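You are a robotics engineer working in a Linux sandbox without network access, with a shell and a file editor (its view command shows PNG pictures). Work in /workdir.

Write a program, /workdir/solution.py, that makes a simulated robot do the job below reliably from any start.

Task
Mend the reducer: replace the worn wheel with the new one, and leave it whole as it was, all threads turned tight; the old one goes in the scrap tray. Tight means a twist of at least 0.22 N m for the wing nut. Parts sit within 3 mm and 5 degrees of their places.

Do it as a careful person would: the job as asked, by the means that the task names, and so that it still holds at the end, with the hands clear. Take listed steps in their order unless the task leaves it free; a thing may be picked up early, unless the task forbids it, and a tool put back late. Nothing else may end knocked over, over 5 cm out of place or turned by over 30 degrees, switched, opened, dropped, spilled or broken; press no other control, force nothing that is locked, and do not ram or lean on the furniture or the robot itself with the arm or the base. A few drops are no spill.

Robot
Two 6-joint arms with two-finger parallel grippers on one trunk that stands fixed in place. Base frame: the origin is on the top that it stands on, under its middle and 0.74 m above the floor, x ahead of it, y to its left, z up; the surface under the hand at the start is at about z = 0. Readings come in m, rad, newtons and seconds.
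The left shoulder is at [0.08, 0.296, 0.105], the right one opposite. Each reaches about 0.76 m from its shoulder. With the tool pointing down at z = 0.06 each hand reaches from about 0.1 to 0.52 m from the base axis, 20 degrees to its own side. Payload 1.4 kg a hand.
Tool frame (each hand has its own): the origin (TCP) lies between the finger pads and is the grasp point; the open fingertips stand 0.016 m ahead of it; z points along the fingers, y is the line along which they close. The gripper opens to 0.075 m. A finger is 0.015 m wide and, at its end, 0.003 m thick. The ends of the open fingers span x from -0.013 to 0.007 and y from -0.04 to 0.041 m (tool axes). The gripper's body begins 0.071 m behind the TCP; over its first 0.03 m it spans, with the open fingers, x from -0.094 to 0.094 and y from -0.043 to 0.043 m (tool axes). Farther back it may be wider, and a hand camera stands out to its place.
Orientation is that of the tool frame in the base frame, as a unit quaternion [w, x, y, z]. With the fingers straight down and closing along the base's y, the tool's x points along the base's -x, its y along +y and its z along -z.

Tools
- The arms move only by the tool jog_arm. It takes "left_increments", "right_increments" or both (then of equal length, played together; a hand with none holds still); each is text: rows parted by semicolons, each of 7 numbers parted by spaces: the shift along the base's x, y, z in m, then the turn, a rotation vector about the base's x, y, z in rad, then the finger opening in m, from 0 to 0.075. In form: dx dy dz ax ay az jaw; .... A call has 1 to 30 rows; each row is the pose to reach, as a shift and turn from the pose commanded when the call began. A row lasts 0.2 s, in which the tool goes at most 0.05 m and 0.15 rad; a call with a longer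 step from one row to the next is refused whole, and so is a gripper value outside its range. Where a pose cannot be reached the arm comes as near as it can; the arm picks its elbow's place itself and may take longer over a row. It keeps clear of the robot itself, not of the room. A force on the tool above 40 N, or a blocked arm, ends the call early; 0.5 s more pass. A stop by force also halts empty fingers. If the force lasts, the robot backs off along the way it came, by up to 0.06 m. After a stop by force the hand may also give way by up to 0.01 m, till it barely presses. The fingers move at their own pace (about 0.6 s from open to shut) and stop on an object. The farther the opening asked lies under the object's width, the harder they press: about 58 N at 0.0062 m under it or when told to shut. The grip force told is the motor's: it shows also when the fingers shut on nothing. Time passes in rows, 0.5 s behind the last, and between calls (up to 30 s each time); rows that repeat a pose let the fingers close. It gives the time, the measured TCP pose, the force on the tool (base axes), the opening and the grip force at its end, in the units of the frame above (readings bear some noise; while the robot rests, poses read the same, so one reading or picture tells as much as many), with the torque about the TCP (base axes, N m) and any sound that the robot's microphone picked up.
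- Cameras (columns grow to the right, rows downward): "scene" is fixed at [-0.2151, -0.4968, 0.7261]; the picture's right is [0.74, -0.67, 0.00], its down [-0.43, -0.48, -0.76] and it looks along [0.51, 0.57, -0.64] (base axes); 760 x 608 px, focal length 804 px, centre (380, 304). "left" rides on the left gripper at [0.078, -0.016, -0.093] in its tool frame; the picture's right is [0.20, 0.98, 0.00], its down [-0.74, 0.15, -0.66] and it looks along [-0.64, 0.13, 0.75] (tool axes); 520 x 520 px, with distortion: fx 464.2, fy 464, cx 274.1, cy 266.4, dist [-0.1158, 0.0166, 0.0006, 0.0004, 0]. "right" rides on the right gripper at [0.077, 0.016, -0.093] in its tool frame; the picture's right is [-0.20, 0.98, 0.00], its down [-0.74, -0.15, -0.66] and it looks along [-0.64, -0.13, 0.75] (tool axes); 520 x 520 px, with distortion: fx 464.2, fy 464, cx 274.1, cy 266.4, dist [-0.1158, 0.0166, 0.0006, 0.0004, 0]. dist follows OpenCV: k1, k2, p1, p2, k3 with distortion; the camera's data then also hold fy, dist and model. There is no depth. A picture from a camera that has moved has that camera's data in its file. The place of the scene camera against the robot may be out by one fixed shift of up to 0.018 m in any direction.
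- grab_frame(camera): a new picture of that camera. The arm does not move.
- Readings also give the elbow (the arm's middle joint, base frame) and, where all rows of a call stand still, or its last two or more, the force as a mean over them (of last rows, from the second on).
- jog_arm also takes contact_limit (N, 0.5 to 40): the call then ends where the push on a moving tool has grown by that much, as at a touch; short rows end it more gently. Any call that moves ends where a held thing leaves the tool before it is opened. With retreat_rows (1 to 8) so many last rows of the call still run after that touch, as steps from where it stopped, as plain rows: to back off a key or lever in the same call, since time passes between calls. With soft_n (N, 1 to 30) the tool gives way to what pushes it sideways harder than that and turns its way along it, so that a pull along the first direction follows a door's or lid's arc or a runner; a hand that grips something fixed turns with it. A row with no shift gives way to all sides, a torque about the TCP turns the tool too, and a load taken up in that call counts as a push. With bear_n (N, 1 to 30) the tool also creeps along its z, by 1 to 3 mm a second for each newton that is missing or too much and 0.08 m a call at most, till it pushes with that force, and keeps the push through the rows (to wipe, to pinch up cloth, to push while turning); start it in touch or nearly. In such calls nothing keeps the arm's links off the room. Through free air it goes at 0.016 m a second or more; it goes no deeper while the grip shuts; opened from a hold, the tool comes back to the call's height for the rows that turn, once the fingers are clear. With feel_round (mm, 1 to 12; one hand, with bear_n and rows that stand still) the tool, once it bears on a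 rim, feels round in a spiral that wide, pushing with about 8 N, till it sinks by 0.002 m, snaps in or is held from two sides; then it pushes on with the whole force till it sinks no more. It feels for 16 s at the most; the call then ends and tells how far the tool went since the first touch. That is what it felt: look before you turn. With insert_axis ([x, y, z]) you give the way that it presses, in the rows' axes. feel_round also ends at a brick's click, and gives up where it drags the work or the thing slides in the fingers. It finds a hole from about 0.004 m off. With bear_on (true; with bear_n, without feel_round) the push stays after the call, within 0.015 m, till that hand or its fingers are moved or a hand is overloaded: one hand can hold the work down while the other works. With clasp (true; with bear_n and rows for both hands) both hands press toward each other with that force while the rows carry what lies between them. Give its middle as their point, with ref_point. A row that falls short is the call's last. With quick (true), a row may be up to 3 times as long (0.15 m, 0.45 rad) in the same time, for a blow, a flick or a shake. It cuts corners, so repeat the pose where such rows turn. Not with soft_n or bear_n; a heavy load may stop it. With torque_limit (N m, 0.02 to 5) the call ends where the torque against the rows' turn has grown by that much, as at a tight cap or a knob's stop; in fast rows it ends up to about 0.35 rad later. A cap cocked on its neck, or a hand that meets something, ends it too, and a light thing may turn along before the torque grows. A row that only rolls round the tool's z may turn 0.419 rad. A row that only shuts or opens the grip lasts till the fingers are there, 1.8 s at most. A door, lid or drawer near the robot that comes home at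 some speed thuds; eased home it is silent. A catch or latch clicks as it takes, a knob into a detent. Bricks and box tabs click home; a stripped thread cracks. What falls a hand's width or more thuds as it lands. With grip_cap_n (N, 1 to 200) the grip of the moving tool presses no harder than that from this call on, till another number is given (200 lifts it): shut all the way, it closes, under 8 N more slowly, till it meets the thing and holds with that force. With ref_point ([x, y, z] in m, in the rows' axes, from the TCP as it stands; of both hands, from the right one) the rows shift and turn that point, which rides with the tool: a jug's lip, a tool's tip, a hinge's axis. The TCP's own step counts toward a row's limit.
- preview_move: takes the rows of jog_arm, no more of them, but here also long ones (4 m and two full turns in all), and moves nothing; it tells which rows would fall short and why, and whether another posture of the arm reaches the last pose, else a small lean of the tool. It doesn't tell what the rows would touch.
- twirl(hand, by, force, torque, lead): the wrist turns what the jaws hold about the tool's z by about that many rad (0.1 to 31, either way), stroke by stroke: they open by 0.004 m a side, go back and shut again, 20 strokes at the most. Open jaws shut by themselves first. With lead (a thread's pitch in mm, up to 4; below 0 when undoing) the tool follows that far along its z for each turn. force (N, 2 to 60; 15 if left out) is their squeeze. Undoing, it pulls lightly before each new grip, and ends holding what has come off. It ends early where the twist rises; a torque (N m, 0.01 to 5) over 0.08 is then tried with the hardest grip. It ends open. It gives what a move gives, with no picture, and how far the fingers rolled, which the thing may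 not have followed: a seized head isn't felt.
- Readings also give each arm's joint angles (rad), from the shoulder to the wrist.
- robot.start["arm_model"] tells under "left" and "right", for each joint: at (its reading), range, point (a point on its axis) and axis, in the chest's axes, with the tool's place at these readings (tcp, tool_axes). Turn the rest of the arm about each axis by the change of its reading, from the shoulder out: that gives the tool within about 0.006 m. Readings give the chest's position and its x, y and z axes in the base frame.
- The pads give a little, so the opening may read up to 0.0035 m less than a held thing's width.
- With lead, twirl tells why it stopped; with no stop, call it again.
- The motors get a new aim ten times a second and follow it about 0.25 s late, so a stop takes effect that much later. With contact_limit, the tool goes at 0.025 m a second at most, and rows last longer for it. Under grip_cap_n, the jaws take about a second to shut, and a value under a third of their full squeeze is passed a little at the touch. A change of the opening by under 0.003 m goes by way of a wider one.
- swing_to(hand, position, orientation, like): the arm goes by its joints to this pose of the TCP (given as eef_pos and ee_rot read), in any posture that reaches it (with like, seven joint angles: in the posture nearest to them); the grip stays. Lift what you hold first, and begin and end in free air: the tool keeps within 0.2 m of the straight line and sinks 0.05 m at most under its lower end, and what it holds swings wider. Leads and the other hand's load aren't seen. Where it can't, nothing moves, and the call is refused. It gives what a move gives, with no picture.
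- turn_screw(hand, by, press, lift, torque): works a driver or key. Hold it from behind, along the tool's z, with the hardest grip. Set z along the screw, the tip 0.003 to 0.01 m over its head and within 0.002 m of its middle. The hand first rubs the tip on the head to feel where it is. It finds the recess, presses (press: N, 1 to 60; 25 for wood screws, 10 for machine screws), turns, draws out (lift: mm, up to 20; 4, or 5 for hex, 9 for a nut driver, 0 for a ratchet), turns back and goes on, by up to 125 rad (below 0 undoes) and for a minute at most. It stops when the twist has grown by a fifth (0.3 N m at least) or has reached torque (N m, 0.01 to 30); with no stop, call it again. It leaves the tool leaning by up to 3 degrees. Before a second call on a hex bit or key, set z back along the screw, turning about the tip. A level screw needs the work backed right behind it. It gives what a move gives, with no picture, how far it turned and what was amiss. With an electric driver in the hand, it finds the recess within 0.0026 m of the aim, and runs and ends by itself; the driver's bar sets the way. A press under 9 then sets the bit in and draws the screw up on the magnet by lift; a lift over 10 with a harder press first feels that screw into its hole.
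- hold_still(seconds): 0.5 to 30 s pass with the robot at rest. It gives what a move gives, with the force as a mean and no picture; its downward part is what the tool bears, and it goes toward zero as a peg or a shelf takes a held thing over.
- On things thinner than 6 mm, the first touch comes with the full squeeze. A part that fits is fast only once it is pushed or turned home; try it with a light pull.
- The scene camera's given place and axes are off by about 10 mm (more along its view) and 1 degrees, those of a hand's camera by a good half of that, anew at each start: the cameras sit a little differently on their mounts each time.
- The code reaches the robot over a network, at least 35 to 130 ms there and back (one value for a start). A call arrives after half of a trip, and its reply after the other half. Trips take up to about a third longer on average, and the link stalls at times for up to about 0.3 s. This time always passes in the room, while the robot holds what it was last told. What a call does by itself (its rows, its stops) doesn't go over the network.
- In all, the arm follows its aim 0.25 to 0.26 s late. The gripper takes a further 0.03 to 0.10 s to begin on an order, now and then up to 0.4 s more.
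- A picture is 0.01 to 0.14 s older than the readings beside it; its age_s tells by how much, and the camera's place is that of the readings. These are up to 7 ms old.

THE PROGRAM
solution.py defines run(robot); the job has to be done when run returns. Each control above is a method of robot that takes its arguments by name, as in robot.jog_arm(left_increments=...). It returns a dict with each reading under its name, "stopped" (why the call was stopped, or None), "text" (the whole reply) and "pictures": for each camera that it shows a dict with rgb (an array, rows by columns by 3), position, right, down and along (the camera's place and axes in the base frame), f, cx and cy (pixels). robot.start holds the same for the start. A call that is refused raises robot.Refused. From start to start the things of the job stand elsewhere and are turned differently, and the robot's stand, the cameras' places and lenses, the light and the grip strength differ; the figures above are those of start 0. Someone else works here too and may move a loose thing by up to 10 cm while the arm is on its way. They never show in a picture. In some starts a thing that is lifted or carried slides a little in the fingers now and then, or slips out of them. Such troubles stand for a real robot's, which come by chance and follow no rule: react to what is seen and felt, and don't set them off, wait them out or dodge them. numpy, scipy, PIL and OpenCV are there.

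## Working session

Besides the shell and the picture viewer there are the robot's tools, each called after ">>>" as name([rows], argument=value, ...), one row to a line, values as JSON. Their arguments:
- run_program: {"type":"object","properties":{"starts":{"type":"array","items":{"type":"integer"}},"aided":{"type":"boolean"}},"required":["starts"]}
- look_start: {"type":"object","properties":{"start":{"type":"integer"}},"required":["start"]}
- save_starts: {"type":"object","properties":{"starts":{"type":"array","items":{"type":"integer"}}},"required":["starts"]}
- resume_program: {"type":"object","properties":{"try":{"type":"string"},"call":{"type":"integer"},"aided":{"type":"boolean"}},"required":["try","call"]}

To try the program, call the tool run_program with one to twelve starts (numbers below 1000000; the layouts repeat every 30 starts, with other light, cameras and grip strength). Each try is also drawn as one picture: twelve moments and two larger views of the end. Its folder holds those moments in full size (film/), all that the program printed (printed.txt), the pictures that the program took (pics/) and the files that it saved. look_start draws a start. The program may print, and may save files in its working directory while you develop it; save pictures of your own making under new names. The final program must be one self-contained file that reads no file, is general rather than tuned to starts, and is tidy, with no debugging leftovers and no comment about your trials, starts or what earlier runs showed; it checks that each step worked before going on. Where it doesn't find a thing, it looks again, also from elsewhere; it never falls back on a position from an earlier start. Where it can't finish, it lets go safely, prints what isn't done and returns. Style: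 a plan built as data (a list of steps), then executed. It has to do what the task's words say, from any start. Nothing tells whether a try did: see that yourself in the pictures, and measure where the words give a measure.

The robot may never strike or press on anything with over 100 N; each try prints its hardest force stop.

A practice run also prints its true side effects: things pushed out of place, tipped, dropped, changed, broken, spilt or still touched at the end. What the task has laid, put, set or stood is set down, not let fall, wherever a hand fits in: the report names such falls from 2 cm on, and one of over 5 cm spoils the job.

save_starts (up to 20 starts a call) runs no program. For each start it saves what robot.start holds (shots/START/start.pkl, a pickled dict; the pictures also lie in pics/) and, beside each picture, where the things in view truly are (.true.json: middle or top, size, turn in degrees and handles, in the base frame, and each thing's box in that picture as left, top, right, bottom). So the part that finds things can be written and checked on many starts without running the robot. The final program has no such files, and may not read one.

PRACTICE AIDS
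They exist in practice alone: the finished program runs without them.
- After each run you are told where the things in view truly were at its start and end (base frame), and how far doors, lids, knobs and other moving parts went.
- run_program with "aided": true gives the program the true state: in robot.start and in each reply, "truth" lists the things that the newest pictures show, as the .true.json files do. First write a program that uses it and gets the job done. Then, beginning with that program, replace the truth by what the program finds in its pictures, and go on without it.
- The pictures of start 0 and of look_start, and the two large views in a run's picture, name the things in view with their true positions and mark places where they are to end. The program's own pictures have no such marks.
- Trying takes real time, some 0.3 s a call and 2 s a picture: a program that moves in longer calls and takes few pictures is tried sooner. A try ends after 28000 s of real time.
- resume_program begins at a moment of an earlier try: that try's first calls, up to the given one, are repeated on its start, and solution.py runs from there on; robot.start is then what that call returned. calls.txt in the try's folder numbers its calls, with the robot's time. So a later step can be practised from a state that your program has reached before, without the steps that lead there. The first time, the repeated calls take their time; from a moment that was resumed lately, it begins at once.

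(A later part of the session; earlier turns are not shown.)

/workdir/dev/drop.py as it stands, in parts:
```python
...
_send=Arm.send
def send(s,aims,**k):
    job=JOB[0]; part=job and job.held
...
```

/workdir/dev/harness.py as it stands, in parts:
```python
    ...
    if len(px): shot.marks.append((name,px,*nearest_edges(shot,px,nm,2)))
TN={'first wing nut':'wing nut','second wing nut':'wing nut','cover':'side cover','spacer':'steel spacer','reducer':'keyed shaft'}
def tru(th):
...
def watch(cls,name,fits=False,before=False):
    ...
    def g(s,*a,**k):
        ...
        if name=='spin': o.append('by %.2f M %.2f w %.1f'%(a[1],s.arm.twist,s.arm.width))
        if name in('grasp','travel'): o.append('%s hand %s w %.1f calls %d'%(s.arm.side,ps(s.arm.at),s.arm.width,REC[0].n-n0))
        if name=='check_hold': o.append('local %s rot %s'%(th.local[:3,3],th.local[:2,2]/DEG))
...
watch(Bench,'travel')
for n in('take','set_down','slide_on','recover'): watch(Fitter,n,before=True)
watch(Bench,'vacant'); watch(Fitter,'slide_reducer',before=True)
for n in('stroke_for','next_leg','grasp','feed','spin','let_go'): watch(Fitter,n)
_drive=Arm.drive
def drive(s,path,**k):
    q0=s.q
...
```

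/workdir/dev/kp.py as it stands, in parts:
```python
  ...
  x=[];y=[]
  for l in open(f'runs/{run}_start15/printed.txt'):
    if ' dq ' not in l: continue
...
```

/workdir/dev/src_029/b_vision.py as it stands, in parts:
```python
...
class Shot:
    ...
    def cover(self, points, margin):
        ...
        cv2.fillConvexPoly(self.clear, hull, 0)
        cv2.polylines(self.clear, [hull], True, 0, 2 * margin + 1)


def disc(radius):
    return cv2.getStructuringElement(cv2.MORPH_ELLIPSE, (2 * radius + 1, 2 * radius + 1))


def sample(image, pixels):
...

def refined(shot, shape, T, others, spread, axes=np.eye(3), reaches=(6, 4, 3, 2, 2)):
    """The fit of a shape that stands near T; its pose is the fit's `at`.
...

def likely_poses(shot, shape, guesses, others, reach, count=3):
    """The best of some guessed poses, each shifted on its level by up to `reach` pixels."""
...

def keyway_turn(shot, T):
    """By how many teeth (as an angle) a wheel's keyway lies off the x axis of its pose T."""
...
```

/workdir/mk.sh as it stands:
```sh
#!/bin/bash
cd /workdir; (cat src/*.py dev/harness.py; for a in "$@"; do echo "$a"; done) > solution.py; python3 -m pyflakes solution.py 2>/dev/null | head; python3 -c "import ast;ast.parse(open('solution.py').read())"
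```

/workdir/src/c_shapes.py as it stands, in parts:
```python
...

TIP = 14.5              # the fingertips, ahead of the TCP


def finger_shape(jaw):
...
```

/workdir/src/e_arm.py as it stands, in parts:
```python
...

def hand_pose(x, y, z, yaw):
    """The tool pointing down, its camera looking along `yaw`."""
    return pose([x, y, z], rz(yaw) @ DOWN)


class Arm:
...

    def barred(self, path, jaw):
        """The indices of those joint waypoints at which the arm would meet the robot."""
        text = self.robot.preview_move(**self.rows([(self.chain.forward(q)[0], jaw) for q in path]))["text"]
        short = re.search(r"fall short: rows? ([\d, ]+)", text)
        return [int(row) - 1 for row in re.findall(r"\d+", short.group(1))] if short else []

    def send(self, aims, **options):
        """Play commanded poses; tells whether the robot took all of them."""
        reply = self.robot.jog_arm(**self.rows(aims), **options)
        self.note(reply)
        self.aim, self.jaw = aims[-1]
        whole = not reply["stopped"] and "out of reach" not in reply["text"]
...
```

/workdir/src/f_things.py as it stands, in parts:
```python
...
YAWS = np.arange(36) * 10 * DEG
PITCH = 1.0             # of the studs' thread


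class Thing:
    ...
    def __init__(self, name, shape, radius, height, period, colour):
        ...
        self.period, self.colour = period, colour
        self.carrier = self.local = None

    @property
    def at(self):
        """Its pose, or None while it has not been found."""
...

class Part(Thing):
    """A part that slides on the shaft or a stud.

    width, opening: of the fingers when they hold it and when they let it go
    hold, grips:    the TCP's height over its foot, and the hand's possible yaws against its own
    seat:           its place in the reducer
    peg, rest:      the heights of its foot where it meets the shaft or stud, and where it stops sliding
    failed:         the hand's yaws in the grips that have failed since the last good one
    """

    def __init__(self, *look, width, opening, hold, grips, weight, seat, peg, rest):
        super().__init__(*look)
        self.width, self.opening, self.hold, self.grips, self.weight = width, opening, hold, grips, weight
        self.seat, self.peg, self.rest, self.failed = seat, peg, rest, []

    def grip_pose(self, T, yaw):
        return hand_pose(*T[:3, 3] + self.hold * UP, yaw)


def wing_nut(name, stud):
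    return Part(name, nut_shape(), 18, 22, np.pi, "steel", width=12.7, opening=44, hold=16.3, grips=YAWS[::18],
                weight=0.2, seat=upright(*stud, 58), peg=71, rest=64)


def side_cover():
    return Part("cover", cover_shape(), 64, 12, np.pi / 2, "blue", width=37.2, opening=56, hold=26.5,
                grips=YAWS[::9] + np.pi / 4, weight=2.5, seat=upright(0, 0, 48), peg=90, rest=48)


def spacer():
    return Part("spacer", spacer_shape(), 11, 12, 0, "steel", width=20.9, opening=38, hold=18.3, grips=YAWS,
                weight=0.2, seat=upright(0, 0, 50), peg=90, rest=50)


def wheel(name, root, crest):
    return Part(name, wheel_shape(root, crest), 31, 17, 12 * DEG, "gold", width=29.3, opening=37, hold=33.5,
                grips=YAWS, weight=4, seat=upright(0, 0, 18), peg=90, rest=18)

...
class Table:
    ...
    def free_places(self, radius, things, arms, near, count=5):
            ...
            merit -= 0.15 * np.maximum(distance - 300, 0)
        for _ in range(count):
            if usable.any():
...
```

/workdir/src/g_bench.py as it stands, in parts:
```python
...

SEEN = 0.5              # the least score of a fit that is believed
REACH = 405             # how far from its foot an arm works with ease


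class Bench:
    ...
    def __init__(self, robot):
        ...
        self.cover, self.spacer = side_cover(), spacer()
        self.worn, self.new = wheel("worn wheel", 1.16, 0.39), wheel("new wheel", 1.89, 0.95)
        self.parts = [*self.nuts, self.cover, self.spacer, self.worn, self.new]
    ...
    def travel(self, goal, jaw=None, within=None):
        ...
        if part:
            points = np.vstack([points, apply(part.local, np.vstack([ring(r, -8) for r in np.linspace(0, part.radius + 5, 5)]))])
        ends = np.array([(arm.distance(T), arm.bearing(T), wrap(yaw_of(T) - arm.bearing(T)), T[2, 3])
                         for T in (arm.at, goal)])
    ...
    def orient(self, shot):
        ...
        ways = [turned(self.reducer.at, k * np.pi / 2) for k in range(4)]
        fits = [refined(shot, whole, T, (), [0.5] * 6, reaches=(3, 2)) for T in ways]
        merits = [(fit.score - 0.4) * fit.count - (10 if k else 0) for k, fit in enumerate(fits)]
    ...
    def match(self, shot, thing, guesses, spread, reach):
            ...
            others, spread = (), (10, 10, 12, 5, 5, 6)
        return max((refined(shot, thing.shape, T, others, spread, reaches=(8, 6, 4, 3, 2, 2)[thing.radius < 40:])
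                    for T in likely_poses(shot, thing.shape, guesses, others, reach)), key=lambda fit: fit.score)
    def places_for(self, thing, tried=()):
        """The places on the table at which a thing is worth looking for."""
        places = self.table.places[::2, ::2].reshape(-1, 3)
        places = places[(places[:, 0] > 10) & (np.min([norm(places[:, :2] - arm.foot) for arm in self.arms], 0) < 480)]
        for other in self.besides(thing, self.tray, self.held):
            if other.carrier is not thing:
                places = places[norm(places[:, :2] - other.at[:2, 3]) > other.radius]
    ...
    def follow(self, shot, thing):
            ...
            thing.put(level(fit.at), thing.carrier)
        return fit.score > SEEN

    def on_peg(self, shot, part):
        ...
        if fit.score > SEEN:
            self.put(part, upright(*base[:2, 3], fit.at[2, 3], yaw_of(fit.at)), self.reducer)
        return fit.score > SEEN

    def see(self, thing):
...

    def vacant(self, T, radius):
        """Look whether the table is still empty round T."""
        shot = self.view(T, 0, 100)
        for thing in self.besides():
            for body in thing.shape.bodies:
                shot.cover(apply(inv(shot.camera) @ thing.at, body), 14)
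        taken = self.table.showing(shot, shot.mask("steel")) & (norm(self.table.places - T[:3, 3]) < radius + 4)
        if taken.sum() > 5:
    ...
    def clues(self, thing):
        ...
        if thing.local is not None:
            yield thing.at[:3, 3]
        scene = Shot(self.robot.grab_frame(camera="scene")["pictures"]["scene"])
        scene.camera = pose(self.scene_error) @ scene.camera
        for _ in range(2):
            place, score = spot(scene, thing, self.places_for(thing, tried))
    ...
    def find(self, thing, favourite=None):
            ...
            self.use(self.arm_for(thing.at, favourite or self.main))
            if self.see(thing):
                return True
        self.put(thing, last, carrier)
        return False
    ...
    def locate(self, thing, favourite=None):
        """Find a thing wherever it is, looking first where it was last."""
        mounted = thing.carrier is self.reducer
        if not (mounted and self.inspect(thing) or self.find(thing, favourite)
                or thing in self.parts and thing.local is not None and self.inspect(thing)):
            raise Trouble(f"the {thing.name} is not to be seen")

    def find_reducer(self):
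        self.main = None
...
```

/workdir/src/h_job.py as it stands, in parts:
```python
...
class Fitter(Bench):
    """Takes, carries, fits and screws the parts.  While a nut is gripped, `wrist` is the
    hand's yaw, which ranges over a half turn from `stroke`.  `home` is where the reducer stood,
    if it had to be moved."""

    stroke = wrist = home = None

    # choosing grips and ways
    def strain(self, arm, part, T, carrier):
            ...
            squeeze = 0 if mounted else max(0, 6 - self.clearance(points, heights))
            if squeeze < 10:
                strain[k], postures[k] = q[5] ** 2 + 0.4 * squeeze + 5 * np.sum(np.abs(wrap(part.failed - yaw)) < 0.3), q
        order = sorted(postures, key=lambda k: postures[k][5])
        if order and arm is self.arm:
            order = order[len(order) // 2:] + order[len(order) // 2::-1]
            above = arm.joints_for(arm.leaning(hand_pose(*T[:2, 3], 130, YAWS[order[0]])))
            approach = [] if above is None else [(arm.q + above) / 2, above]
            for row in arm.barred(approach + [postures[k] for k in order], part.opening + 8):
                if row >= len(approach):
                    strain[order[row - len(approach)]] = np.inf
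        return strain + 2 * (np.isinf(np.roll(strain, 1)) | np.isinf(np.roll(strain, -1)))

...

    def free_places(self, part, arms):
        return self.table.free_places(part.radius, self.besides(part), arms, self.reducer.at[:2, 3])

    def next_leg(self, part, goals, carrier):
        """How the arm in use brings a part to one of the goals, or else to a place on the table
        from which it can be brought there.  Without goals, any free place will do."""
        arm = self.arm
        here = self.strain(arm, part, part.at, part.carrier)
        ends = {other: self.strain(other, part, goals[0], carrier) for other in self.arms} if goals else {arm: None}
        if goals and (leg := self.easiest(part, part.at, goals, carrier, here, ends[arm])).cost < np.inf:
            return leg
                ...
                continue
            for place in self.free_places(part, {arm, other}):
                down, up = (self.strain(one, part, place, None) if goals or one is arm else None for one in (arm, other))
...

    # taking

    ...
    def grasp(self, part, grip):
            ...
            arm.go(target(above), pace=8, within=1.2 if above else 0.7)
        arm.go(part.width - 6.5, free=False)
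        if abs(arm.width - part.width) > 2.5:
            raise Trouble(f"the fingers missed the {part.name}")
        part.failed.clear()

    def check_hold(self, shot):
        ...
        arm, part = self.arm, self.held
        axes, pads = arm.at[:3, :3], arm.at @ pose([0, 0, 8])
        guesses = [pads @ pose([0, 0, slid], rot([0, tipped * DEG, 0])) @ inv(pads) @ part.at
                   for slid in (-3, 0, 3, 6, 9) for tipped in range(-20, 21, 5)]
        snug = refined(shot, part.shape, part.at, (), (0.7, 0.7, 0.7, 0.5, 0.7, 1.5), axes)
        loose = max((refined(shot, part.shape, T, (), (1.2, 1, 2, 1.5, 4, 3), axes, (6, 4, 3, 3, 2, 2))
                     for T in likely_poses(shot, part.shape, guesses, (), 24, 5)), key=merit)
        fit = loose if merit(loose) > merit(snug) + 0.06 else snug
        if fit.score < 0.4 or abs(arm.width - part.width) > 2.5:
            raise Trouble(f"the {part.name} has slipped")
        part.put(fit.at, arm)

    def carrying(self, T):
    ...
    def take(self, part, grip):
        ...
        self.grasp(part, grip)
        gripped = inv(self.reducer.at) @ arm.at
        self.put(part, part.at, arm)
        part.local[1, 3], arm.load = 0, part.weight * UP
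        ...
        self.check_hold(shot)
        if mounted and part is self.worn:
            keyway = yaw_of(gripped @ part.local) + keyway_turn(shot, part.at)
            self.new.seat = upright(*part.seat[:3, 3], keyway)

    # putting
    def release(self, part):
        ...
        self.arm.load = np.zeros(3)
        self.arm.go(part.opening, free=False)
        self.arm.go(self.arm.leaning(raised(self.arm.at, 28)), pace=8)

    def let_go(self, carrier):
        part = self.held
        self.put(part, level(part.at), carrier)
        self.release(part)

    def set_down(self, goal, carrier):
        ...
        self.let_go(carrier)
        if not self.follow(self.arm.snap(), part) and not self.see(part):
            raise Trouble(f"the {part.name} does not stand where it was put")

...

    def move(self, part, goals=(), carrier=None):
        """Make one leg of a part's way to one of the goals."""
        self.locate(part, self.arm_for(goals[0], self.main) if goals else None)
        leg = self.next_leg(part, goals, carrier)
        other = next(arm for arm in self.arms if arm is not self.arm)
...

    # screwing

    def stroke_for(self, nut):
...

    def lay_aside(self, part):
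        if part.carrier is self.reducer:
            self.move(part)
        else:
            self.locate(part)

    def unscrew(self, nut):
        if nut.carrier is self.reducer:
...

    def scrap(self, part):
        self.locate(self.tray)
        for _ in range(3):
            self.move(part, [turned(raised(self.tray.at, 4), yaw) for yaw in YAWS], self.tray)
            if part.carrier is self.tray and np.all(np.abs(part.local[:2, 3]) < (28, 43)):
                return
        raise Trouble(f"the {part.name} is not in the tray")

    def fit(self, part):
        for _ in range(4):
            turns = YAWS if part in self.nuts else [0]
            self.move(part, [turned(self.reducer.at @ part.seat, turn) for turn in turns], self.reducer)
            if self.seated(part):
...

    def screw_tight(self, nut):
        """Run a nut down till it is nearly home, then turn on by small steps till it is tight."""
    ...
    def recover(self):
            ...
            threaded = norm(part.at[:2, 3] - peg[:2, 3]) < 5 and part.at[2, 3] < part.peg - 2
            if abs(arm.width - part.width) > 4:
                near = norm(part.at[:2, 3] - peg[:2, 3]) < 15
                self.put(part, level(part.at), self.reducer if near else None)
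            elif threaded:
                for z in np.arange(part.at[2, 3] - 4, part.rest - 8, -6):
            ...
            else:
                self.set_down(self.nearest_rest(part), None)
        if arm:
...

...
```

```bash
cd /workdir && cp -r src dev/src_031 && cat > /tmp/e1.py <<'EOF'
exec(open('/workdir/dev/ed.py').read())
# ---- vision
between(B,'def refined(','def likely_poses(','''def refined(views, shape, T, spread, axes=np.eye(3), reaches=(6, 4, 3, 2, 2)):
    """The fit of a shape that stands near T; its pose is the fit's `at`.
    views: pictures, each with the things that may hide the shape in it.
    spread: the likely shifts (mm) and turns (degrees) in the given axes."""
    def placed(x):
        return frame @ nudged(np.eye(4), x) @ inv(frame) @ T
    frame = pose(apply(T, shape.edges[:, :3].mean(0)), axes)
    fit = Fit(lambda x: [(shot, shape, inv(shot.camera) @ placed(x), others) for shot, others in views],
              np.multiply(spread, [1, 1, 1, DEG, DEG, DEG]), reaches)
    fit.at = placed(fit.x)
    fit.score *= min(1, fit.count / 30)
    return fit


''')
sub(B,'def keyway_turn(','''def patch_of(shot, colour, others):
    """Some pixels of the largest patch of a colour that belongs to none of the other things."""
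    clear = shot.clear.copy()
    shot.cover_things([other for other in others if other.colour == colour], 12)
    mask, shot.clear = cv2.morphologyEx(shot.mask(colour), cv2.MORPH_OPEN, disc(3)), clear
    count, labels, sizes, _ = cv2.connectedComponentsWithStats(mask)
    if count < 2:
        return np.zeros((0, 2))
    pixels = np.argwhere(labels == 1 + np.argmax(sizes[1:, cv2.CC_STAT_AREA]))[:, ::-1].astype(float)
    return pixels[::len(pixels) // 150 + 1]


def enclosed(pixels, outline):
    """The share of the pixels that lie within an outline."""
    if len(outline) < 3 or not len(pixels):
        return 0.0
    ways = heading(np.arange(16) * np.pi / 8)
    return np.mean(np.all(pixels @ ways < (outline @ ways).max(0) + 2, 1))


def any_pose(views, patches, part):
    """The best fit of a part that may lie in any way, on the table or on the reducer,
    from several pictures and the patches of its colour in them."""
    def merit(fit):
        shares = [enclosed(patch, shot.pixels(apply(fit.at, shape.edges[:, :3])))
                  for (shot, _), patch in zip(views, patches)]
        return (fit.score - 0.2) * fit.count * np.mean(shares) ** 2
    shape, corners, fits = part.all_round, np.vstack(part.shape.bodies), []
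    middle = (corners.min(0) + corners.max(0)) / 2
    for (shot, others), patch in zip(views, patches):
        if not len(patch):
            continue
        guesses = [inv(shot.camera) @ pose(shot.on_level(patch.mean(0), z)[0], R) @ pose(-middle)
                   for R in part.attitudes() for z in (np.max((middle - corners) @ R[2]), 75)]
        outlines = [traced(shot, shape, guess)[1:] for guess in guesses]
        found = [(score * enclosed(patch, outlines[k][0] + shift) ** 2, k, shift)
                 for score, k, shift in slide(shot, outlines, part.radius + 10)]
        for _, k, shift in sorted(found, reverse=True)[:10]:
            T = shot.camera @ swung(shot, guesses[k], middle, shift)
            T = refined([(shot, others)], shape, T, [10] * 6, reaches=(8, 6, 4, 3, 2)).at
            fits.append(refined(views, shape, T, [10] * 6, reaches=(12, 8, 6, 4, 3, 2, 2)))
    for _ in range(2):
        best = max(fits, key=merit).at
        fits += [refined(views, shape, best @ pose(middle, rot(turn)) @ pose(-middle), [10] * 6,
                         reaches=(10, 8, 6, 4, 3, 2, 2)) for turn in np.r_[np.eye(3), -np.eye(3)] * [0.17, 0.17, 0.08]]
    return max(fits, key=merit)


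def keyway_turn(''')
sub(B,'''        cv2.polylines(self.clear, [hull], True, 0, 2 * margin + 1)
''','''        cv2.polylines(self.clear, [hull], True, 0, 2 * margin + 1)

    def cover_things(self, things, margin):
        for thing in things:
            for body in thing.shape.bodies:
                self.cover(apply(inv(self.camera) @ thing.at, body), margin)
''')
sub(G,'''        for thing in self.besides():
            for body in thing.shape.bodies:
                shot.cover(apply(inv(shot.camera) @ thing.at, body), 14)
''','''        shot.cover_things(self.besides(), 14)
''')
sub(G,'refined(shot, whole, T, (), [0.5] * 6','refined([(shot, ())], whole, T, [0.5] * 6')
sub(G,'refined(shot, thing.shape, T, others, spread,','refined([(shot, others)], thing.shape, T, spread,')
sub(H,'refined(shot, part.shape, part.at, (), (','refined([(shot, ())], part.shape, part.at, (')
sub(H,'refined(shot, part.shape, T, (), (','refined([(shot, ())], part.shape, T, (')
# ---- things
sub(C,'TIP = 14.5              # the fingertips, ahead of the TCP\n','TIP = 14.5              # the fingertips, ahead of the TCP\nPADS = 8                # where the fingers bear on a part, ahead of the TCP\n')
sub(H,'arm.at @ pose([0, 0, 8])','arm.at @ pose([0, 0, PADS])')
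sub(F,'''        self.carrier = self.local = None

''','''        self.carrier = self.local = None
        self.fallen, self.spans = False, ()

''')
between(F,'class Part(Thing):','def wing_nut','''class Part(Thing):
    """A part that slides on the shaft or a stud.

    width, opening: of the fingers when they hold it and when they let it go
    hold, grips:    the TCP's height over its foot, and the hand's possible yaws against its own
    seat:           its place in the reducer
    peg, rest:      the heights of its foot where it meets the shaft or stud, and where it stops sliding
    failed:         the hand's yaws in the grips that have failed since the last good one

    While it counts as `fallen` it may lean by up to `topple`, shows the edges of the shape
    `all_round`, and is taken across one of its `spans`.
    """

    def __init__(self, *look, width, opening, hold, grips, weight, seat, peg, rest,
                 topple=0, all_round=None, spans=()):
        super().__init__(*look)
        self.width, self.opening, self.hold, self.grips, self.weight = width, opening, hold, grips, weight
        self.seat, self.peg, self.rest, self.failed = seat, peg, rest, []
        self.topple, self.all_round, self.spans = topple, all_round or self.shape, spans
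        self.hull = np.vstack([ring(r, z) for r in np.linspace(0, self.radius, 5) for z in (0, self.height)]
                              + self.shape.bodies)

    def grip_pose(self, T, yaw):
        return hand_pose(*T[:3, 3] + self.hold * UP, yaw)

    def attitudes(self):
        """Turns that cover all the ways in which it may lie after a fall."""
        step = 1.3 / np.sqrt(self.radius) + 0.03
        for lean in np.linspace(0, self.topple, round(self.topple / step) + 1):
            for side in np.linspace(0, 2 * np.pi, round(2 * np.pi * np.sin(lean) / step) + 1, endpoint=False):
                for spin in np.linspace(0, self.period, max(1, round(self.period / step)), endpoint=False):
                    yield rot(lean * np.r_[heading(side), 0]) @ rz(spin)


''')
sub(F,'''PITCH = 1.0             # of the studs' thread
''','''LEAD = 1.0              # of the studs' thread

# A line through a part's axis along which the fingers can hold it, with the degrees
# by which the hand may be pitched about that line.
Span = namedtuple("Span", "height width pitches")
''')
sub(H,'PITCH','LEAD',0)
sub(F,'seat=upright(0, 0, 48), peg=90, rest=48)','seat=upright(0, 0, 48), peg=90, rest=48,\n                topple=65 * DEG, spans=[Span(20, 37.2, range(-30, 31, 10))])')
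sub(F,'seat=upright(0, 0, 18), peg=90, rest=18)','''seat=upright(0, 0, 18), peg=90, rest=18,
                topple=np.pi, all_round=fallen_wheel_shape(root, crest),
                spans=[Span(27, 29.3, range(-90, 31, 5)), Span(9, 60.5, range(-180, 180, 5))])''')
sub(E,'''def hand_pose(x, y, z, yaw):
    """The tool pointing down, its camera looking along `yaw`."""
    return pose([x, y, z], rz(yaw) @ DOWN)
''','''def hand_pose(x, y, z, yaw, pitch=0.0):
    """The tool pointing down, its camera looking along `yaw`; `pitch` lifts the camera's side."""
    return pose([x, y, z], rz(yaw) @ DOWN @ rot([0, pitch, 0]))
''')
# ---- bench
sub(G,'''            points = np.vstack([points, apply(part.local, np.vstack([ring(r, -8) for r in np.linspace(0, part.radius + 5, 5)]))])
''','''            points = np.vstack([points, apply(part.local, part.hull * [1.1, 1.1, 1]) + [0, 0, 8]])
''')
sub(G,'''        places = self.table.places[::2, ::2].reshape(-1, 3)
        places = places[(places[:, 0] > 10) & (np.min([norm(places[:, :2] - arm.foot) for arm in self.arms], 0) < 480)]
''','''        places = self.table.places[::2, ::2].reshape(-1, 3)
        distances = np.min([norm(places[:, :2] - arm.foot) for arm in self.arms], 0)
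        places = places[(places[:, 0] > 10) & (distances < 480)]
''')
sub(G,'''    def vacant(self''','''    def survey(self, part):
        """Look from three sides and from high up for a part that has fallen; tells whether it lies there."""
        def look(place, turn):
            shot = self.view(upright(*place[:2], 50), turn, 85)
            return shot, patch_of(shot, part.colour, self.besides(part))
        shot, patch = look(part.at[:3, 3], 0)
        if not len(patch):
            return False
        place = shot.on_level(patch.mean(0), 35)[0]
        shots, patches = zip(*[look(place, turn) for turn in (0, 0.8, -0.8)])
        if not any(len(patch) for patch in patches):
            return False
        part.put(pose(place, part.at[:3, :3]))
        fit = any_pose([(shot, self.in_front(shot, part)) for shot in shots], patches, part)
        if fit.score < GLIMPSED:
            return False
        turn = yaw_of(part.at) - yaw_of(fit.at)
        part.put(fit.at @ upright(0, 0, 0, turn - wrap(turn, part.period)))
        if lean_of(part.at) > 6 * DEG:
            return True
        if norm(part.at[:2, 3] - self.reducer.at[:2, 3]) < 6:
            part.fallen = not self.inspect(part)
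        elif part.at[2, 3] < 10:
            part.put(upright(*part.at[:2, 3], 0, yaw_of(part.at)))
            part.fallen = not self.see(part)
            return not part.fallen
        return True

    def vacant(self''')
sub(G,'''SEEN = 0.5              # the least score of a fit that is believed
''','''SEEN = 0.5              # the least score of a fit that is believed
GLIMPSED = 0.35         # the same for a part that has fallen
''')
sub(G,'''            yield thing.at[:3, 3]
        scene''','''            yield thing.at[:3, 3]
        if thing.fallen:
            yield self.reducer.at[:3, 3]
        scene''')
sub(G,'''            if self.see(thing):
                return True
        self.put(thing, last''','''            if self.survey(thing) if thing.fallen else self.see(thing):
                return True
        self.put(thing, last''')
sub(G,'''            self.put(part, upright(*base[:2, 3], fit.at[2, 3], yaw_of(fit.at)), self.reducer)
''','''            self.put(part, upright(*base[:2, 3], fit.at[2, 3], yaw_of(fit.at)), self.reducer)
            part.fallen = False
''')
sub(G,'''            raise Trouble(f"the {thing.name} is not to be seen")
''','''            thing.fallen = bool(thing.spans) and not thing.fallen
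            raise Trouble(f"the {thing.name} is not to be seen")
''')
sub(G,'''        """Find a thing wherever it is, looking first where it was last."""
''','''        """Find a thing wherever it is, looking first where it was last.
        If it is not found standing, the next search takes it for fallen, and the other way round."""
''')
EOF
python3 /tmp/e1.py; cat dev/lib.py | head -60
```

```text
import glob,pickle,sys,os
for _f in sorted(glob.glob('/workdir/src/*.py')): exec(compile(open(_f).read(),_f,'exec'))
from PIL import Image
np.set_printoptions(precision=2,suppress=True,linewidth=200)
def overlay(details,crop=None,scale=2,size=None):
    shot=details[0][0]
    if crop is None:
        P=np.vstack([d[2] for d in details]); c=(P.min(0)+P.max(0))/2; h=(P.max(0)-P.min(0)).max()/2+15; crop=(c[0]-h,c[1]-h,2*h)
    if size: scale=size/crop[2]
    n=int(round(crop[2]*scale))
    M=np.array([[scale,0,-crop[0]*scale],[0,scale,-crop[1]*scale]],float)
    im=cv2.warpAffine((255*(shot.rgb/255)**0.75).astype('uint8'),M,(n,n),flags=cv2.INTER_CUBIC)
    for _,rows,px,nm,off,st in details:
        for p,o,s in zip(px,off,st):
            q=(p-crop[:2])*scale
            cv2.circle(im,(int(q[0]*16),int(q[1]*16)),20,(0,255,0) if abs(o)<1 and s>0.15 else (255,0,0),-1,cv2.LINE_AA,4)
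    return im
def sheet(ims,cols,name='pics/a.png'):
    h,w=ims[0].shape[:2]; W=Image.new('RGB',(cols*w,h*((len(ims)+cols-1)//cols)))
    for i,m in enumerate(ims): W.paste(Image.fromarray(np.asarray(m,'uint8')),((i%cols)*w,(i//cols)*h))
    W.save(name)
def rpose(r,h):
    w,x,y,z=r[h+'_ee_rot']
    return pose(1000*np.array(r[h+'_eef_pos']),Rotation.from_quat([x,y,z,w]).as_matrix())
def trace(*a): pass
def shots(run,only=None):
    out={}
    with open(f'/workdir/runs/{run}/shots.pkl','rb') as f:
        while True:
            try: d=pickle.load(f)
            except EOFError: return out
            if only is not None and d['n'] not in only: continue
            d['picture']['rgb']=cv2.imdecode(d['picture']['rgb'],-1); d['clear']=cv2.imdecode(d['clear'],-1)
            s=Shot(d['picture']); s.__dict__.update(d); out[d['n']]=s
def bright(s,crop=None,size=None):
    im=(255*(s.picture['rgb']/255)**0.75).astype('uint8')
    if crop: im=im[crop[1]:crop[1]+crop[2],crop[0]:crop[0]+crop[2]]
    return cv2.resize(im,(size,size),interpolation=cv2.INTER_CUBIC) if size else im
```

```bash
cd /workdir && cat > /tmp/e2.py <<'EOF'
exec(open('/workdir/dev/ed.py').read())
sub(G,' and not thing.fallen\n','\n')
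sub(G,'takes it for fallen, and the other way round.','takes it for fallen.')
sub(H,'''    """Takes, carries, fits and screws the parts.  While a nut is gripped, `wrist` is the
    hand's yaw, which ranges over a half turn from `stroke`.  `home` is where the reducer stood,
    if it had to be moved."""

    stroke = wrist = home = None
''','''    """Takes, carries, fits and screws the parts.  `gripped` is the width of what the fingers hold.
    While that is a nut, `wrist` is the hand's yaw, which ranges over a half turn from `stroke`.
    `home` is where the reducer stood, if it had to be moved."""

    gripped = stroke = wrist = home = None
''')
sub(H,'''            if squeeze < 10:
                strain[k], postures[k] = q[5] ** 2 + 0.4 * squeeze + 5 * np.sum(np.abs(wrap(part.failed - yaw)) < 0.3), q
''','''            if squeeze < 14:
                strain[k], postures[k] = q[5] ** 2 + 0.4 * squeeze + 5 * part.failures(yaw), q
''')
sub(H,'''            above = arm.joints_for(arm.leaning(hand_pose(*T[:2, 3], 130, YAWS[order[0]])))
            approach = [] if above is None else [(arm.q + above) / 2, above]
            for row in arm.barred(approach + [postures[k] for k in order], part.opening + 8):
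                if row >= len(approach):
                    strain[order[row - len(approach)]] = np.inf
''','''            for row in arm.barred([postures[k] for k in order], part.opening + 8):
                strain[order[row]] = np.inf
''')
between(E,'    def barred(','    def send(','''    def barred(self, path, jaw):
        """The indices of those joint waypoints at which the arm, coming from above, would meet the robot."""
        first = self.frame(self.errors) @ self.chain.forward(path[0] + self.errors[:6])[0]
        above = self.joints_for(self.leaning(hand_pose(*first[:2, 3], 130, yaw_of(first))))
        approach = [] if above is None else [(self.q + above) / 2, above]
        reply = self.robot.preview_move(**self.rows([(self.chain.forward(q)[0], jaw) for q in approach + path]))
        short = re.search(r"fall short: rows? ([\\d, ]+)", reply["text"])
        rows = [int(row) - 1 - len(approach) for row in re.findall(r"\\d+", short.group(1))] if short else []
        return [row for row in rows if row >= 0]

''')
sub(F,'''    def attitudes(self):''','''    def failures(self, yaw):
        return np.sum(np.abs(wrap(np.subtract(self.failed, yaw))) < 0.3)

    def attitudes(self):''')
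between(F,'    def free_places(','        for _ in range(count):','''    def free_places(self, radius, things, arms, liking, count=5):
        """Places for a part that all these arms reach; those with most room, and best liked, first."""
        room = self.room(self.bare & (self.heights(things, 0) == 0))
        merit = np.minimum(room, max(radius + 35, 70)) + liking
        usable = (room > radius + 10) & (self.places[..., 0] > 90)
        for arm in arms:
            distance = norm(self.places[..., :2] - arm.foot)
            usable &= (distance > 180) & (distance < 395)
            merit -= 0.15 * np.maximum(distance - 300, 0)
''')
between(H,'    def free_places(','    def next_leg(','''    def free_places(self, part, arms):
        """Heavy parts are put down near the reducer, light ones clear of the ways of the heavy ones."""
        def distance(points):
            return norm(self.table.places[..., None, :] - points).min(-1)
        hub = self.reducer.at[:3, 3]
        ways = np.vstack([np.linspace(hub, thing.at[:3, 3], 10) for thing in (self.tray, self.new, self.cover)])
        liking = -0.1 * distance(hub) if part.weight > 1 else 0.15 * np.minimum(distance(ways), 160) - 0.04 * distance(hub)
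        return self.table.free_places(part.radius, self.besides(part), arms, liking)

''')
between(H,'            for place in self.free_places(part, {arm, other}):','    # taking','''            least, best = np.inf, None
            for rank, place in enumerate(self.free_places(part, {arm, other})):
                down, up = (self.strain(one, part, place, None) if goals or one is arm else None for one in (arm, other))
                for yaw in YAWS:
                    leg = self.easiest(part, part.at, [turned(place, yaw)], None, here, down)
                    onward = self.easiest(part, leg.goal, goals, carrier, up, ends[other]).cost if goals else 0
                    if leg.cost + onward + 0.5 * rank < least:
                        least, best = leg.cost + onward + 0.5 * rank, leg
                if least < here.min() + 2:
                    break
            if best:
                return best
        return None

    def first_clear(self, part, holds):
        """Of some (cost, tool pose, width) for holding a part, the cheapest that the hand can get to."""
        arm, heights = self.arm, self.table.heights(self.besides(part), 4) + 0.1
        for _, T, width in sorted(holds, key=lambda hold: hold[0]):
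            jaw, poses = min(width + 16, 75), [raised(T, 25), T @ pose([0, 0, -25]), T]
            points = hand_points(jaw)
            points = points[(np.abs(points[:, 1]) > jaw / 2) | (points[:, 2] < -55)]
            if min(self.clearance(apply(P, points), heights) for P in poses) > 3:
                path = [arm.joints_for(P) for P in poses]
                if all(q is not None for q in path) and not arm.barred(path, jaw):
                    return T, width
        raise Trouble(f"the hand has no room for the {part.name}")

    def awkwardness(self, T):
        """A cost for how far the wrist is rolled, and the tool leans, in pose T."""
        return 0.1 * wrap(yaw_of(T) - self.arm.bearing(T)) ** 2 + 0.5 * (np.pi - lean_of(T)) ** 2

''')
sub(H,'''        arm.go(part.width - 6.5, free=False)
        if abs(arm.width - part.width) > 2.5:
            raise Trouble(f"the fingers missed the {part.name}")
        part.failed.clear()
''','''        self.shut(part, part.width)

    def shut(self, part, width):
        self.arm.go(width - 6.5, free=False)
        if abs(self.arm.width - width) > 2.5:
            raise Trouble(f"the fingers missed the {part.name}")
        self.gripped = width
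        part.failed.clear()
''')
sub(H,'''        if fit.score < 0.4 or abs(arm.width - part.width) > 2.5:
            raise Trouble(f"the {part.name} has slipped")
        part.put(fit.at, arm)
''','''        if fit.score < 0.4 and not part.fallen or abs(arm.width - self.gripped) > 2.5:
            raise Trouble(f"the {part.name} has slipped")
        if not part.fallen:
            part.put(fit.at, arm)
''')
sub(H,'''        self.arm.go(part.opening, free=False)
        self.arm.go(self.arm.leaning(raised(self.arm.at, 28)), pace=8)
''','''        self.arm.go(min(self.gripped + 16, 75) if part.fallen else part.opening, free=False)
        self.arm.go(self.arm.leaning(raised(self.arm.at, 55 if part.fallen else 28)), pace=8)
''')
sub(H,'''        self.put(part, level(part.at), carrier)
        self.release(part)
''','''        self.put(part, part.at if part.fallen else level(part.at), carrier)
        self.release(part)
''')
sub(H,'''        if not self.follow(self.arm.snap(), part) and not self.see(part):
''','''        if not (part.fallen or self.follow(self.arm.snap(), part) or self.see(part)):
''')
between(H,'    def move(self','        leg = self.next_leg(part, goals, carrier)','''    def lay_down(self):
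        """Put the held part on a free place, as nearly upright as the hand can turn it."""
        part, holds = self.held, []
        for rank, place in enumerate(self.free_places(part, [self.arm])):
            for yaw, pitch in itertools.product(YAWS[::2], range(-45, 46, 5)):
                T = pose(place[:3, 3], (hand_pose(0, 0, 0, yaw, pitch * DEG) @ part.local)[:3, :3])
                tool = self.carrying(raised(T, -apply(T, part.hull)[:, 2].min()))
                holds.append((1.5 * lean_of(T) + self.awkwardness(tool) + 0.03 * rank, tool, self.gripped))
        self.set_down(self.first_clear(part, holds)[0] @ part.local, None)

    def stand_up(self, part):
        """Take a fallen part as it lies, and put it down more nearly upright."""
        arm, holds = self.arm, []
        for span in part.spans:
            for yaw, pitch in itertools.product(YAWS, DEG * np.array(span.pitches)):
                T = part.at @ hand_pose(0, 0, span.height, yaw, pitch) @ pose([0, 0, -PADS])
                if lean_of(T) > 130 * DEG:
                    cost = abs(pitch) - 0.6 * min(abs(pitch), 0.7) + self.awkwardness(T) + part.failures(yaw_of(T))
                    holds.append((cost, T, span.width))
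        T, width = self.first_clear(part, holds)
        part.failed.append(yaw_of(T))
        self.travel(T @ pose([0, 0, -25]), min(width + 16, 75), within=2)
        grip, shot = inv(part.at) @ T, arm.snap()
        fit = self.match(shot, part, [part.at], (2, 2, 2, 2, 2, 2), 30)
        if fit.score > GLIMPSED:
            part.put(fit.at)
        for back in (12, 0):
            arm.go(part.at @ grip @ pose([0, 0, -back]), pace=8, within=1.5)
        self.shut(part, width)
        self.put(part, arm.at @ inv(grip), arm)
        arm.load = part.weight * UP
        arm.go(arm.leaning(raised(arm.at, 25)), pace=5, free=False)
        self.lay_down()

    def move(self, part, goals, carrier):
        """Make one leg of a part's way to one of the goals."""
''')
sub(H,'''    # screwing
''','''    def bring(self, part, arrived, carrier=None, places=()):
        """Move a part, leg by leg, till it has arrived: at one of these places in a carrier, else on the table."""
        for _ in range(7):
            self.locate(part, carrier and self.arm_for(carrier.at, self.main))
            if part.fallen and not arrived():
                self.stand_up(part)
            elif not arrived():
                self.move(part, [carrier.at @ place for place in places], carrier)
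            if arrived():
                return
        raise Trouble(f"the {part.name} does not get to its place")

    # screwing
''')
between(H,'    def lay_aside(','    def unscrew(','''    def lay_aside(self, part):
        self.bring(part, lambda: not part.carrier and not part.fallen)

''')
between(H,'    def scrap(','    def screw_tight(','''    def scrap(self, part):
        def in_tray():
            inside = np.all(np.abs(apply(inv(self.tray.at) @ part.at, part.hull)) < (63, 78, 75))
            return inside and (part.carrier is self.tray or part.fallen)
        self.locate(self.tray)
        self.bring(part, in_tray, self.tray, [upright(0, 0, 4, yaw) for yaw in YAWS])

    def fit(self, part):
        places = [turned(part.seat, turn) for turn in (YAWS if part in self.nuts else [0])]
        self.bring(part, lambda: self.seated(part), self.reducer, places)

''')
sub(H,'''            if abs(arm.width - part.width) > 4:
                near = norm(part.at[:2, 3] - peg[:2, 3]) < 15
                self.put(part, level(part.at), self.reducer if near else None)
''','''            if abs(arm.width - self.gripped) > 4:
                part.fallen = bool(part.spans)
                over_peg = norm(part.at[:2, 3] - peg[:2, 3]) < 15
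                self.put(part, level(part.at), self.reducer if over_peg and not part.fallen else None)
''')
sub(H,'''                self.set_down(self.nearest_rest(part), None)
''','''                self.lay_down()
''')
between(H,'    def nearest_rest(',None,'\n')
sub(G,'''        return max((refined([(shot, others)], thing.shape, T, spread, reaches=(8, 6, 4, 3, 2, 2)[thing.radius < 40:])
                    for T in likely_poses(shot, thing.shape, guesses, others, reach)), key=lambda fit: fit.score)
''','''        shape = thing.all_round if thing.fallen else thing.shape
        return max((refined([(shot, others)], shape, T, spread, reaches=(8, 6, 4, 3, 2, 2)[thing.radius < 40:])
                    for T in likely_poses(shot, shape, guesses, others, reach)), key=lambda fit: fit.score)
''')
sub(G,'''            part.fallen = False
        return fit.score > SEEN
''','''        return fit.score > SEEN
''')
between(G,'        if lean_of(part.at) > 6 * DEG:','    def vacant(','''        on_shaft = norm(part.at[:2, 3] - self.reducer.at[:2, 3]) < 6
        part.fallen = lean_of(part.at) > 6 * DEG or part.at[2, 3] > 10 and not on_shaft
        if part.fallen:
            return True
        if on_shaft:
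            part.fallen = not self.inspect(part)
            return True
        part.put(upright(*part.at[:2, 3], 0, yaw_of(part.at)))
        part.fallen = not self.see(part)
        return not part.fallen

''')
between(G,'        mounted = thing.carrier is self.reducer\n        if not (mounted','    def find_reducer(','''        if thing.carrier is self.reducer and self.inspect(thing) or self.find(thing, favourite):
            return
        thing.fallen = False
        if not (thing in self.parts and thing.local is not None and self.inspect(thing)):
            thing.fallen = bool(thing.spans)
            raise Trouble(f"the {thing.name} is not to be seen")

''')
EOF
python3 /tmp/e2.py; ./mk.sh; tail -8 src/h_job.py | cat -A | cut -c1-80
```

```text
            self.travel(hand_pose(*arm.at[:2, 3], max(arm.at[2, 3], 115), yaw_of
$
    def give_up(self):$
        self.recover()$
        if self.arm:$
            self.withdraw()$
$
$
```

```bash
cd /workdir && cat > /tmp/e3.py <<'EOF'
exec(open('/workdir/dev/ed.py').read())
sub(H,'for P in poses) > 3:','for P in poses) > (3 if part.fallen else -1):')
sub(H,"        gripped = inv(self.reducer.at) @ arm.at\n","        hand = inv(self.reducer.at) @ arm.at\n")
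sub(H,'''        if mounted and part is self.worn:
            keyway = yaw_of(gripped @ part.local) + keyway_turn(shot, part.at)
            self.new.seat = upright(*part.seat[:3, 3], keyway)
''','''        if mounted and part is self.worn and self.key is None:
            self.key = yaw_of(hand @ part.local) + keyway_turn(shot, part.at)
            self.new.seat = turned(self.new.seat, self.key)
''')
sub(H,'''    `home` is where the reducer stood, if it had to be moved."""

    gripped = stroke = wrist = home = None''','''    `key` is the side of the shaft that bears the key, `home` where the reducer stood if it had to be moved."""

    gripped = stroke = wrist = key = home = None''')
sub('dev/harness.py',"for n in('take','set_down','slide_on','recover'):","watch(Bench,'survey',before=True)\nfor n in('take','set_down','slide_on','recover','stand_up','lay_down'):")
sub('dev/harness.py',"_drive=Arm.drive\n",'''_any=any_pose
def any_pose(views,patches,part):
    fit=_any(views,patches,part); draw(fit,'any'); keep=part.local; part.local=fit.at
    log('any_pose sc %.2f n%d tilt %.0f'%(fit.score,fit.count,lean_of(fit.at)/DEG),apply(fit.at,[0,0,15]),tru(part)); part.local=keep; return fit
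_fc=Fitter.first_clear
def first_clear(s,part,holds):
    T,w=_fc(s,part,holds); log('first_clear hand',ps(T),'w',w,'cost %.2f of best %.2f'%(next(h[0] for h in holds if h[1] is T),min(h[0] for h in holds)),'part tilt %.0f'%(lean_of(T@part.local if s.held else pose(R=DOWN)@inv(T)@part.at)/DEG)); return T,w
Fitter.first_clear=first_clear
_drive=Arm.drive
''')
sub('dev/harness.py',"'grasp','feed','spin','let_go')","'grasp','feed','spin','let_go','shut')")
sub('dev/harness.py',"if name in('grasp','travel')","if name in('shut','travel')")
EOF
python3 /tmp/e3.py; ./mk.sh
cat > dev/t_fall.py <<'EOF'
exec(open('/workdir/dev/ck.py').read())
import time,re
TN={'cover':'side cover'}
cases=[]
for d in sorted(glob.glob('runs/031_*')):
    for m in re.finditer(r'^([a-z ]+) d \d+ .* call (\d+)',open(d+'/printed.txt').read(),re.M): cases.append((d[5:],m[1],int(m[2])))
sel=eval(sys.argv[1]); ims=[]
Arm.barred=lambda *a:[]
class Done(Exception): pass
def modern(job):
    fresh={p.name:p for p in [wing_nut("first wing nut", STUDS[0]), wing_nut("second wing nut", STUDS[1]),side_cover(),spacer(),wheel("worn wheel", 1.16, 0.39), wheel("new wheel", 1.89, 0.95)]}
    for t in job.things:
        t.fallen=False; t.spans=()
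        if t.name in fresh:
            for k in('topple','all_round','spans','hull'): setattr(t,k,getattr(fresh[t.name],k))
for i in sel:
    run,name,n=cases[i]
    job=ck(run,max(k for k in (int(f.split('_')[-1][:-4]) for f in glob.glob(f'runs/{run}/ck_*')) if k<n)); modern(job)
    S=list(shots(run,{n+2,n+4,n+6}).values()); part=next(p for p in job.parts if p.name==name)
    for t in job.besides(part):
        if t.name in('worn wheel',)+(('new wheel',) if name=='cover' else ()): t.put(None)
    t0=time.time(); P=[patch_of(s,part.colour,job.besides(part)) for s in S]; part.put(pose(S[0].on_level(P[0].mean(0),35)[0]))
    fit=any_pose([(s,job.in_front(s,part)) for s in S],P,part); part.put(fit.at); part.fallen=True
    t=next(t for s in S for t in s.truth if t['name']==TN.get(name,name)); sh=next((t for s in S for t in s.truth if t['name']=='keyed shaft'),None)
    off=np.r_[np.array(sh['centre'][:2])*1000-job.reducer.at[:2,3],0] if sh else 0
    c=apply(fit.at,[0,0,16 if 'wheel' in name else 13]); t1=time.time(); out=[]
    def fc(part,holds):
        T,w=Fitter.first_clear(job,part,holds); out.append((T,w)); raise Done
    job.first_clear=fc; msg=''
    try:
        try: job.stand_up(part)
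        except Done: pass
        T,w=out[0]; msg+='pick w%.0f lean %.0f rel %.0f'%(w,180-lean_of(T)/DEG,lean_of(pose(R=DOWN)@inv(T)@part.at)/DEG)
        part.carrier,part.local,job.gripped=job.arm,inv(T)@part.at,w
        try: job.lay_down()
        except Done: pass
        T,w=out[1]; msg+='; put lean %.0f tilt %.0f'%(180-lean_of(T)/DEG,lean_of(T@part.local)/DEG)
    except Trouble as e: msg+=' '+str(e)
    print(i,run[9:],name[:4],'sc %.2f tilt %.0f/%d z%.0f'%(fit.score,lean_of(fit.at)/DEG,t['tilt'],c[2]),(c+off-np.array(t['centre'])*1000).round(),'%.0f+%.0fs'%(t1-t0,time.time()-t1),msg,flush=True)
EOF
(python3 dev/t_fall.py "range(0,18)" > /tmp/o1 2>&1 &  python3 dev/t_fall.py "range(18,36)" > /tmp/o2 2>&1; wait; cat /tmp/o1 /tmp/o2)
```

```text
0 150 worn sc 0.63 tilt 180/180 z67 [-1.  0. -1.] 4+0s pick w60 lean 50 rel 130; put lean 40 tilt 90
1 150 new  sc 0.61 tilt 179/180 z15 [-0. -2. -1.] 3+0s pick w60 lean 39 rel 140; put lean 40 tilt 100
Traceback (most recent call last):
  File "/workdir/dev/t_fall.py", line 35, in <module>
    try: job.lay_down()
         ~~~~~~~~~~~~^^
  File "/workdir/src/h_job.py", line 252, in lay_down
    for rank, place in enumerate(self.free_places(part, [self.arm])):
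                                 ~~~~~~~~~~~~~~~~^^^^^^^^^^^^^^^^^^
  File "/workdir/src/h_job.py", line 56, in free_places
    ways = np.vstack([np.linspace(hub, thing.at[:3, 3], 10) for thing in (self.tray, self.new, self.cover)])
                                       ~~~~~~~~^^^^^^^
TypeError: 'NoneType' object is not subscriptable
18 160 worn sc 0.50 tilt 92/90 z31 [ 1. -0. -0.] 4+0s  the hand has no room for the worn wheel
19 160 new  sc 0.62 tilt 2/2 z69 [-0.  0. -0.] 4+0s pick w29 lean 2 rel 0; put lean 0 tilt 0
Traceback (most recent call last):
  File "/workdir/dev/t_fall.py", line 35, in <module>
    try: job.lay_down()
         ~~~~~~~~~~~~^^
  File "/workdir/src/h_job.py", line 252, in lay_down
    for rank, place in enumerate(self.free_places(part, [self.arm])):
                                 ~~~~~~~~~~~~~~~~^^^^^^^^^^^^^^^^^^
  File "/workdir/src/h_job.py", line 56, in free_places
    ways = np.vstack([np.linspace(hub, thing.at[:3, 3], 10) for thing in (self.tray, self.new, self.cover)])
                                       ~~~~~~~~^^^^^^^
TypeError: 'NoneType' object is not subscriptable
```

```bash
cd /workdir && sed -i 's/t.put(None)/t.put(upright(600,700))/' dev/t_fall.py && (python3 dev/t_fall.py "range(0,18)" > /tmp/o1 2>&1 &  python3 dev/t_fall.py "range(18,36)" > /tmp/o2 2>&1; wait; cat /tmp/o1 /tmp/o2)
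```

```text
0 150 worn sc 0.63 tilt 180/180 z67 [-1.  0. -1.] 4+0s pick w60 lean 50 rel 130; put lean 40 tilt 90
1 150 new  sc 0.61 tilt 179/180 z15 [-0. -2. -1.] 4+0s pick w60 lean 39 rel 140; put lean 40 tilt 100
2 150 cove sc 0.78 tilt 1/1 z98 [-1.  1. -0.] 8+0s pick w37 lean 1 rel 0; put lean 0 tilt 0
3 151 worn sc 0.53 tilt 34/34 z75 [ 3. -1.  0.] 4+0s pick w29 lean 12 rel 25; put lean 25 tilt 0
4 151 new  sc 0.49 tilt 33/45 z74 [ -9.  49. -11.] 4+0s pick w60 lean 14 rel 20; put lean 15 tilt 5
5 151 cove sc 0.72 tilt 46/46 z42 [ 3. -1. -2.] 8+0s pick w37 lean 46 rel 0; put lean 0 tilt 0
6 152 worn sc 0.46 tilt 89/90 z29 [-0. -0. -2.] 4+0s pick w60 lean 9 rel 80; put lean 45 tilt 35
7 152 new  sc 0.60 tilt 5/5 z71 [ 0. -0. -0.] 4+0s pick w29 lean 5 rel 0; put lean 0 tilt 0
8 152 cove sc 0.75 tilt 7/7 z16 [ 1. -1. -1.] 8+0s pick w37 lean 7 rel 0; put lean 0 tilt 0
9 157 worn sc 0.48 tilt 91/90 z29 [ 1.  1. -2.] 3+0s pick w60 lean 41 rel 50; put lean 40 tilt 10
10 157 new  sc 0.59 tilt 44/44 z86 [1. 1. 1.] 4+0s pick w29 lean 43 rel 5; put lean 5 tilt 0
11 157 cove sc 0.77 tilt 35/35 z38 [2. 1. 1.] 8+0s pick w37 lean 26 rel 20; put lean 20 tilt 0
12 158 worn sc 0.54 tilt 86/86 z66 [-2.  0. -2.] 4+0s pick w29 lean 21 rel 65; put lean 45 tilt 20
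13 158 new  sc 0.57 tilt 47/48 z34 [ 1.  0. -0.] 4+0s pick w60 lean 17 rel 30; put lean 25 tilt 5
14 158 cove sc 0.74 tilt 47/47 z44 [-0.  2.  0.] 8+0s pick w37 lean 29 rel 20; put lean 20 tilt 0
15 159 worn sc 0.72 tilt 179/180 z14 [ 0.  1. -2.] 4+0s pick w60 lean 39 rel 140; put lean 40 tilt 100
16 159 new  sc 0.62 tilt 1/0 z15 [ 1. -1. -1.] 3+0s pick w29 lean 1 rel 0; put lean 0 tilt 0
17 159 cove sc 0.68 tilt 47/47 z45 [0. 0. 1.] 8+0s pick w37 lean 18 rel 30; put lean 30 tilt 0
18 160 worn sc 0.50 tilt 92/90 z31 [ 1. -0. -0.] 4+0s  the hand has no room for the worn wheel
19 160 new  sc 0.62 tilt 2/2 z69 [-0.  0. -0.] 4+0s pick w29 lean 2 rel 0; put lean 0 tilt 0
20 160 cove sc 0.65 tilt 31/31 z33 [ 1.  0. -2.] 8+0s pick w37 lean 17 rel 20; put lean 20 tilt 0
21 162 worn sc 0.47 tilt 85/86 z68 [-3.  0. -0.] 4+0s pick w60 lean 20 rel 65; put lean 35 tilt 30
22 162 new  sc 0.59 tilt 0/0 z17 [-5.  2.  1.] 4+0s pick w29 lean 0 rel 0; put lean 0 tilt 0
23 162 cove sc 0.66 tilt 53/53 z48 [-2. -0.  1.] 8+0s  the hand has no room for the cover
24 163 worn sc 0.61 tilt 139/140 z22 [-0. -0.  0.] 3+0s  the hand has no room for the worn wheel
25 163 new  sc 0.56 tilt 10/10 z71 [2. 0. 1.] 4+0s pick w60 lean 10 rel 0; put lean 5 tilt 5
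26 163 cove sc 0.73 tilt 44/44 z42 [ 1.  1. -1.] 8+0s  the hand has no room for the cover
27 165 worn sc 0.57 tilt 103/102 z71 [ 1.  1. -1.] 4+0s pick w60 lean 18 rel 85; put lean 40 tilt 45
28 165 new  sc 0.60 tilt 179/180 z15 [-1.  2. -1.] 3+0s pick w60 lean 25 rel 155; put lean 40 tilt 115
29 165 cove sc 0.75 tilt 39/39 z50 [-2.  2.  0.] 8+0s pick w37 lean 39 rel 0; put lean 0 tilt 0
30 166 worn sc 0.68 tilt 180/180 z15 [ 0. -1. -1.] 3+0s pick w60 lean 35 rel 145; put lean 40 tilt 105
31 166 new  sc 0.54 tilt 139/139 z22 [ 2. -0.  0.] 3+0s pick w60 lean 37 rel 110; put lean 40 tilt 70
32 166 cove sc 0.78 tilt 42/42 z41 [-0. -0. -0.] 8+0s pick w37 lean 42 rel 0; put lean 0 tilt 0
33 183 worn sc 0.40 tilt 139/139 z22 [ 2. -1.  0.] 4+0s pick w60 lean 37 rel 105; put lean 45 tilt 60
34 183 new  sc 0.47 tilt 138/139 z22 [-80.   7.  -0.] 3+0s pick w60 lean 35 rel 105; put lean 45 tilt 60
35 183 cove sc 0.72 tilt 19/19 z26 [-1.  2. -0.] 8+0s pick w37 lean 19 rel 0; put lean 0 tilt 0
```

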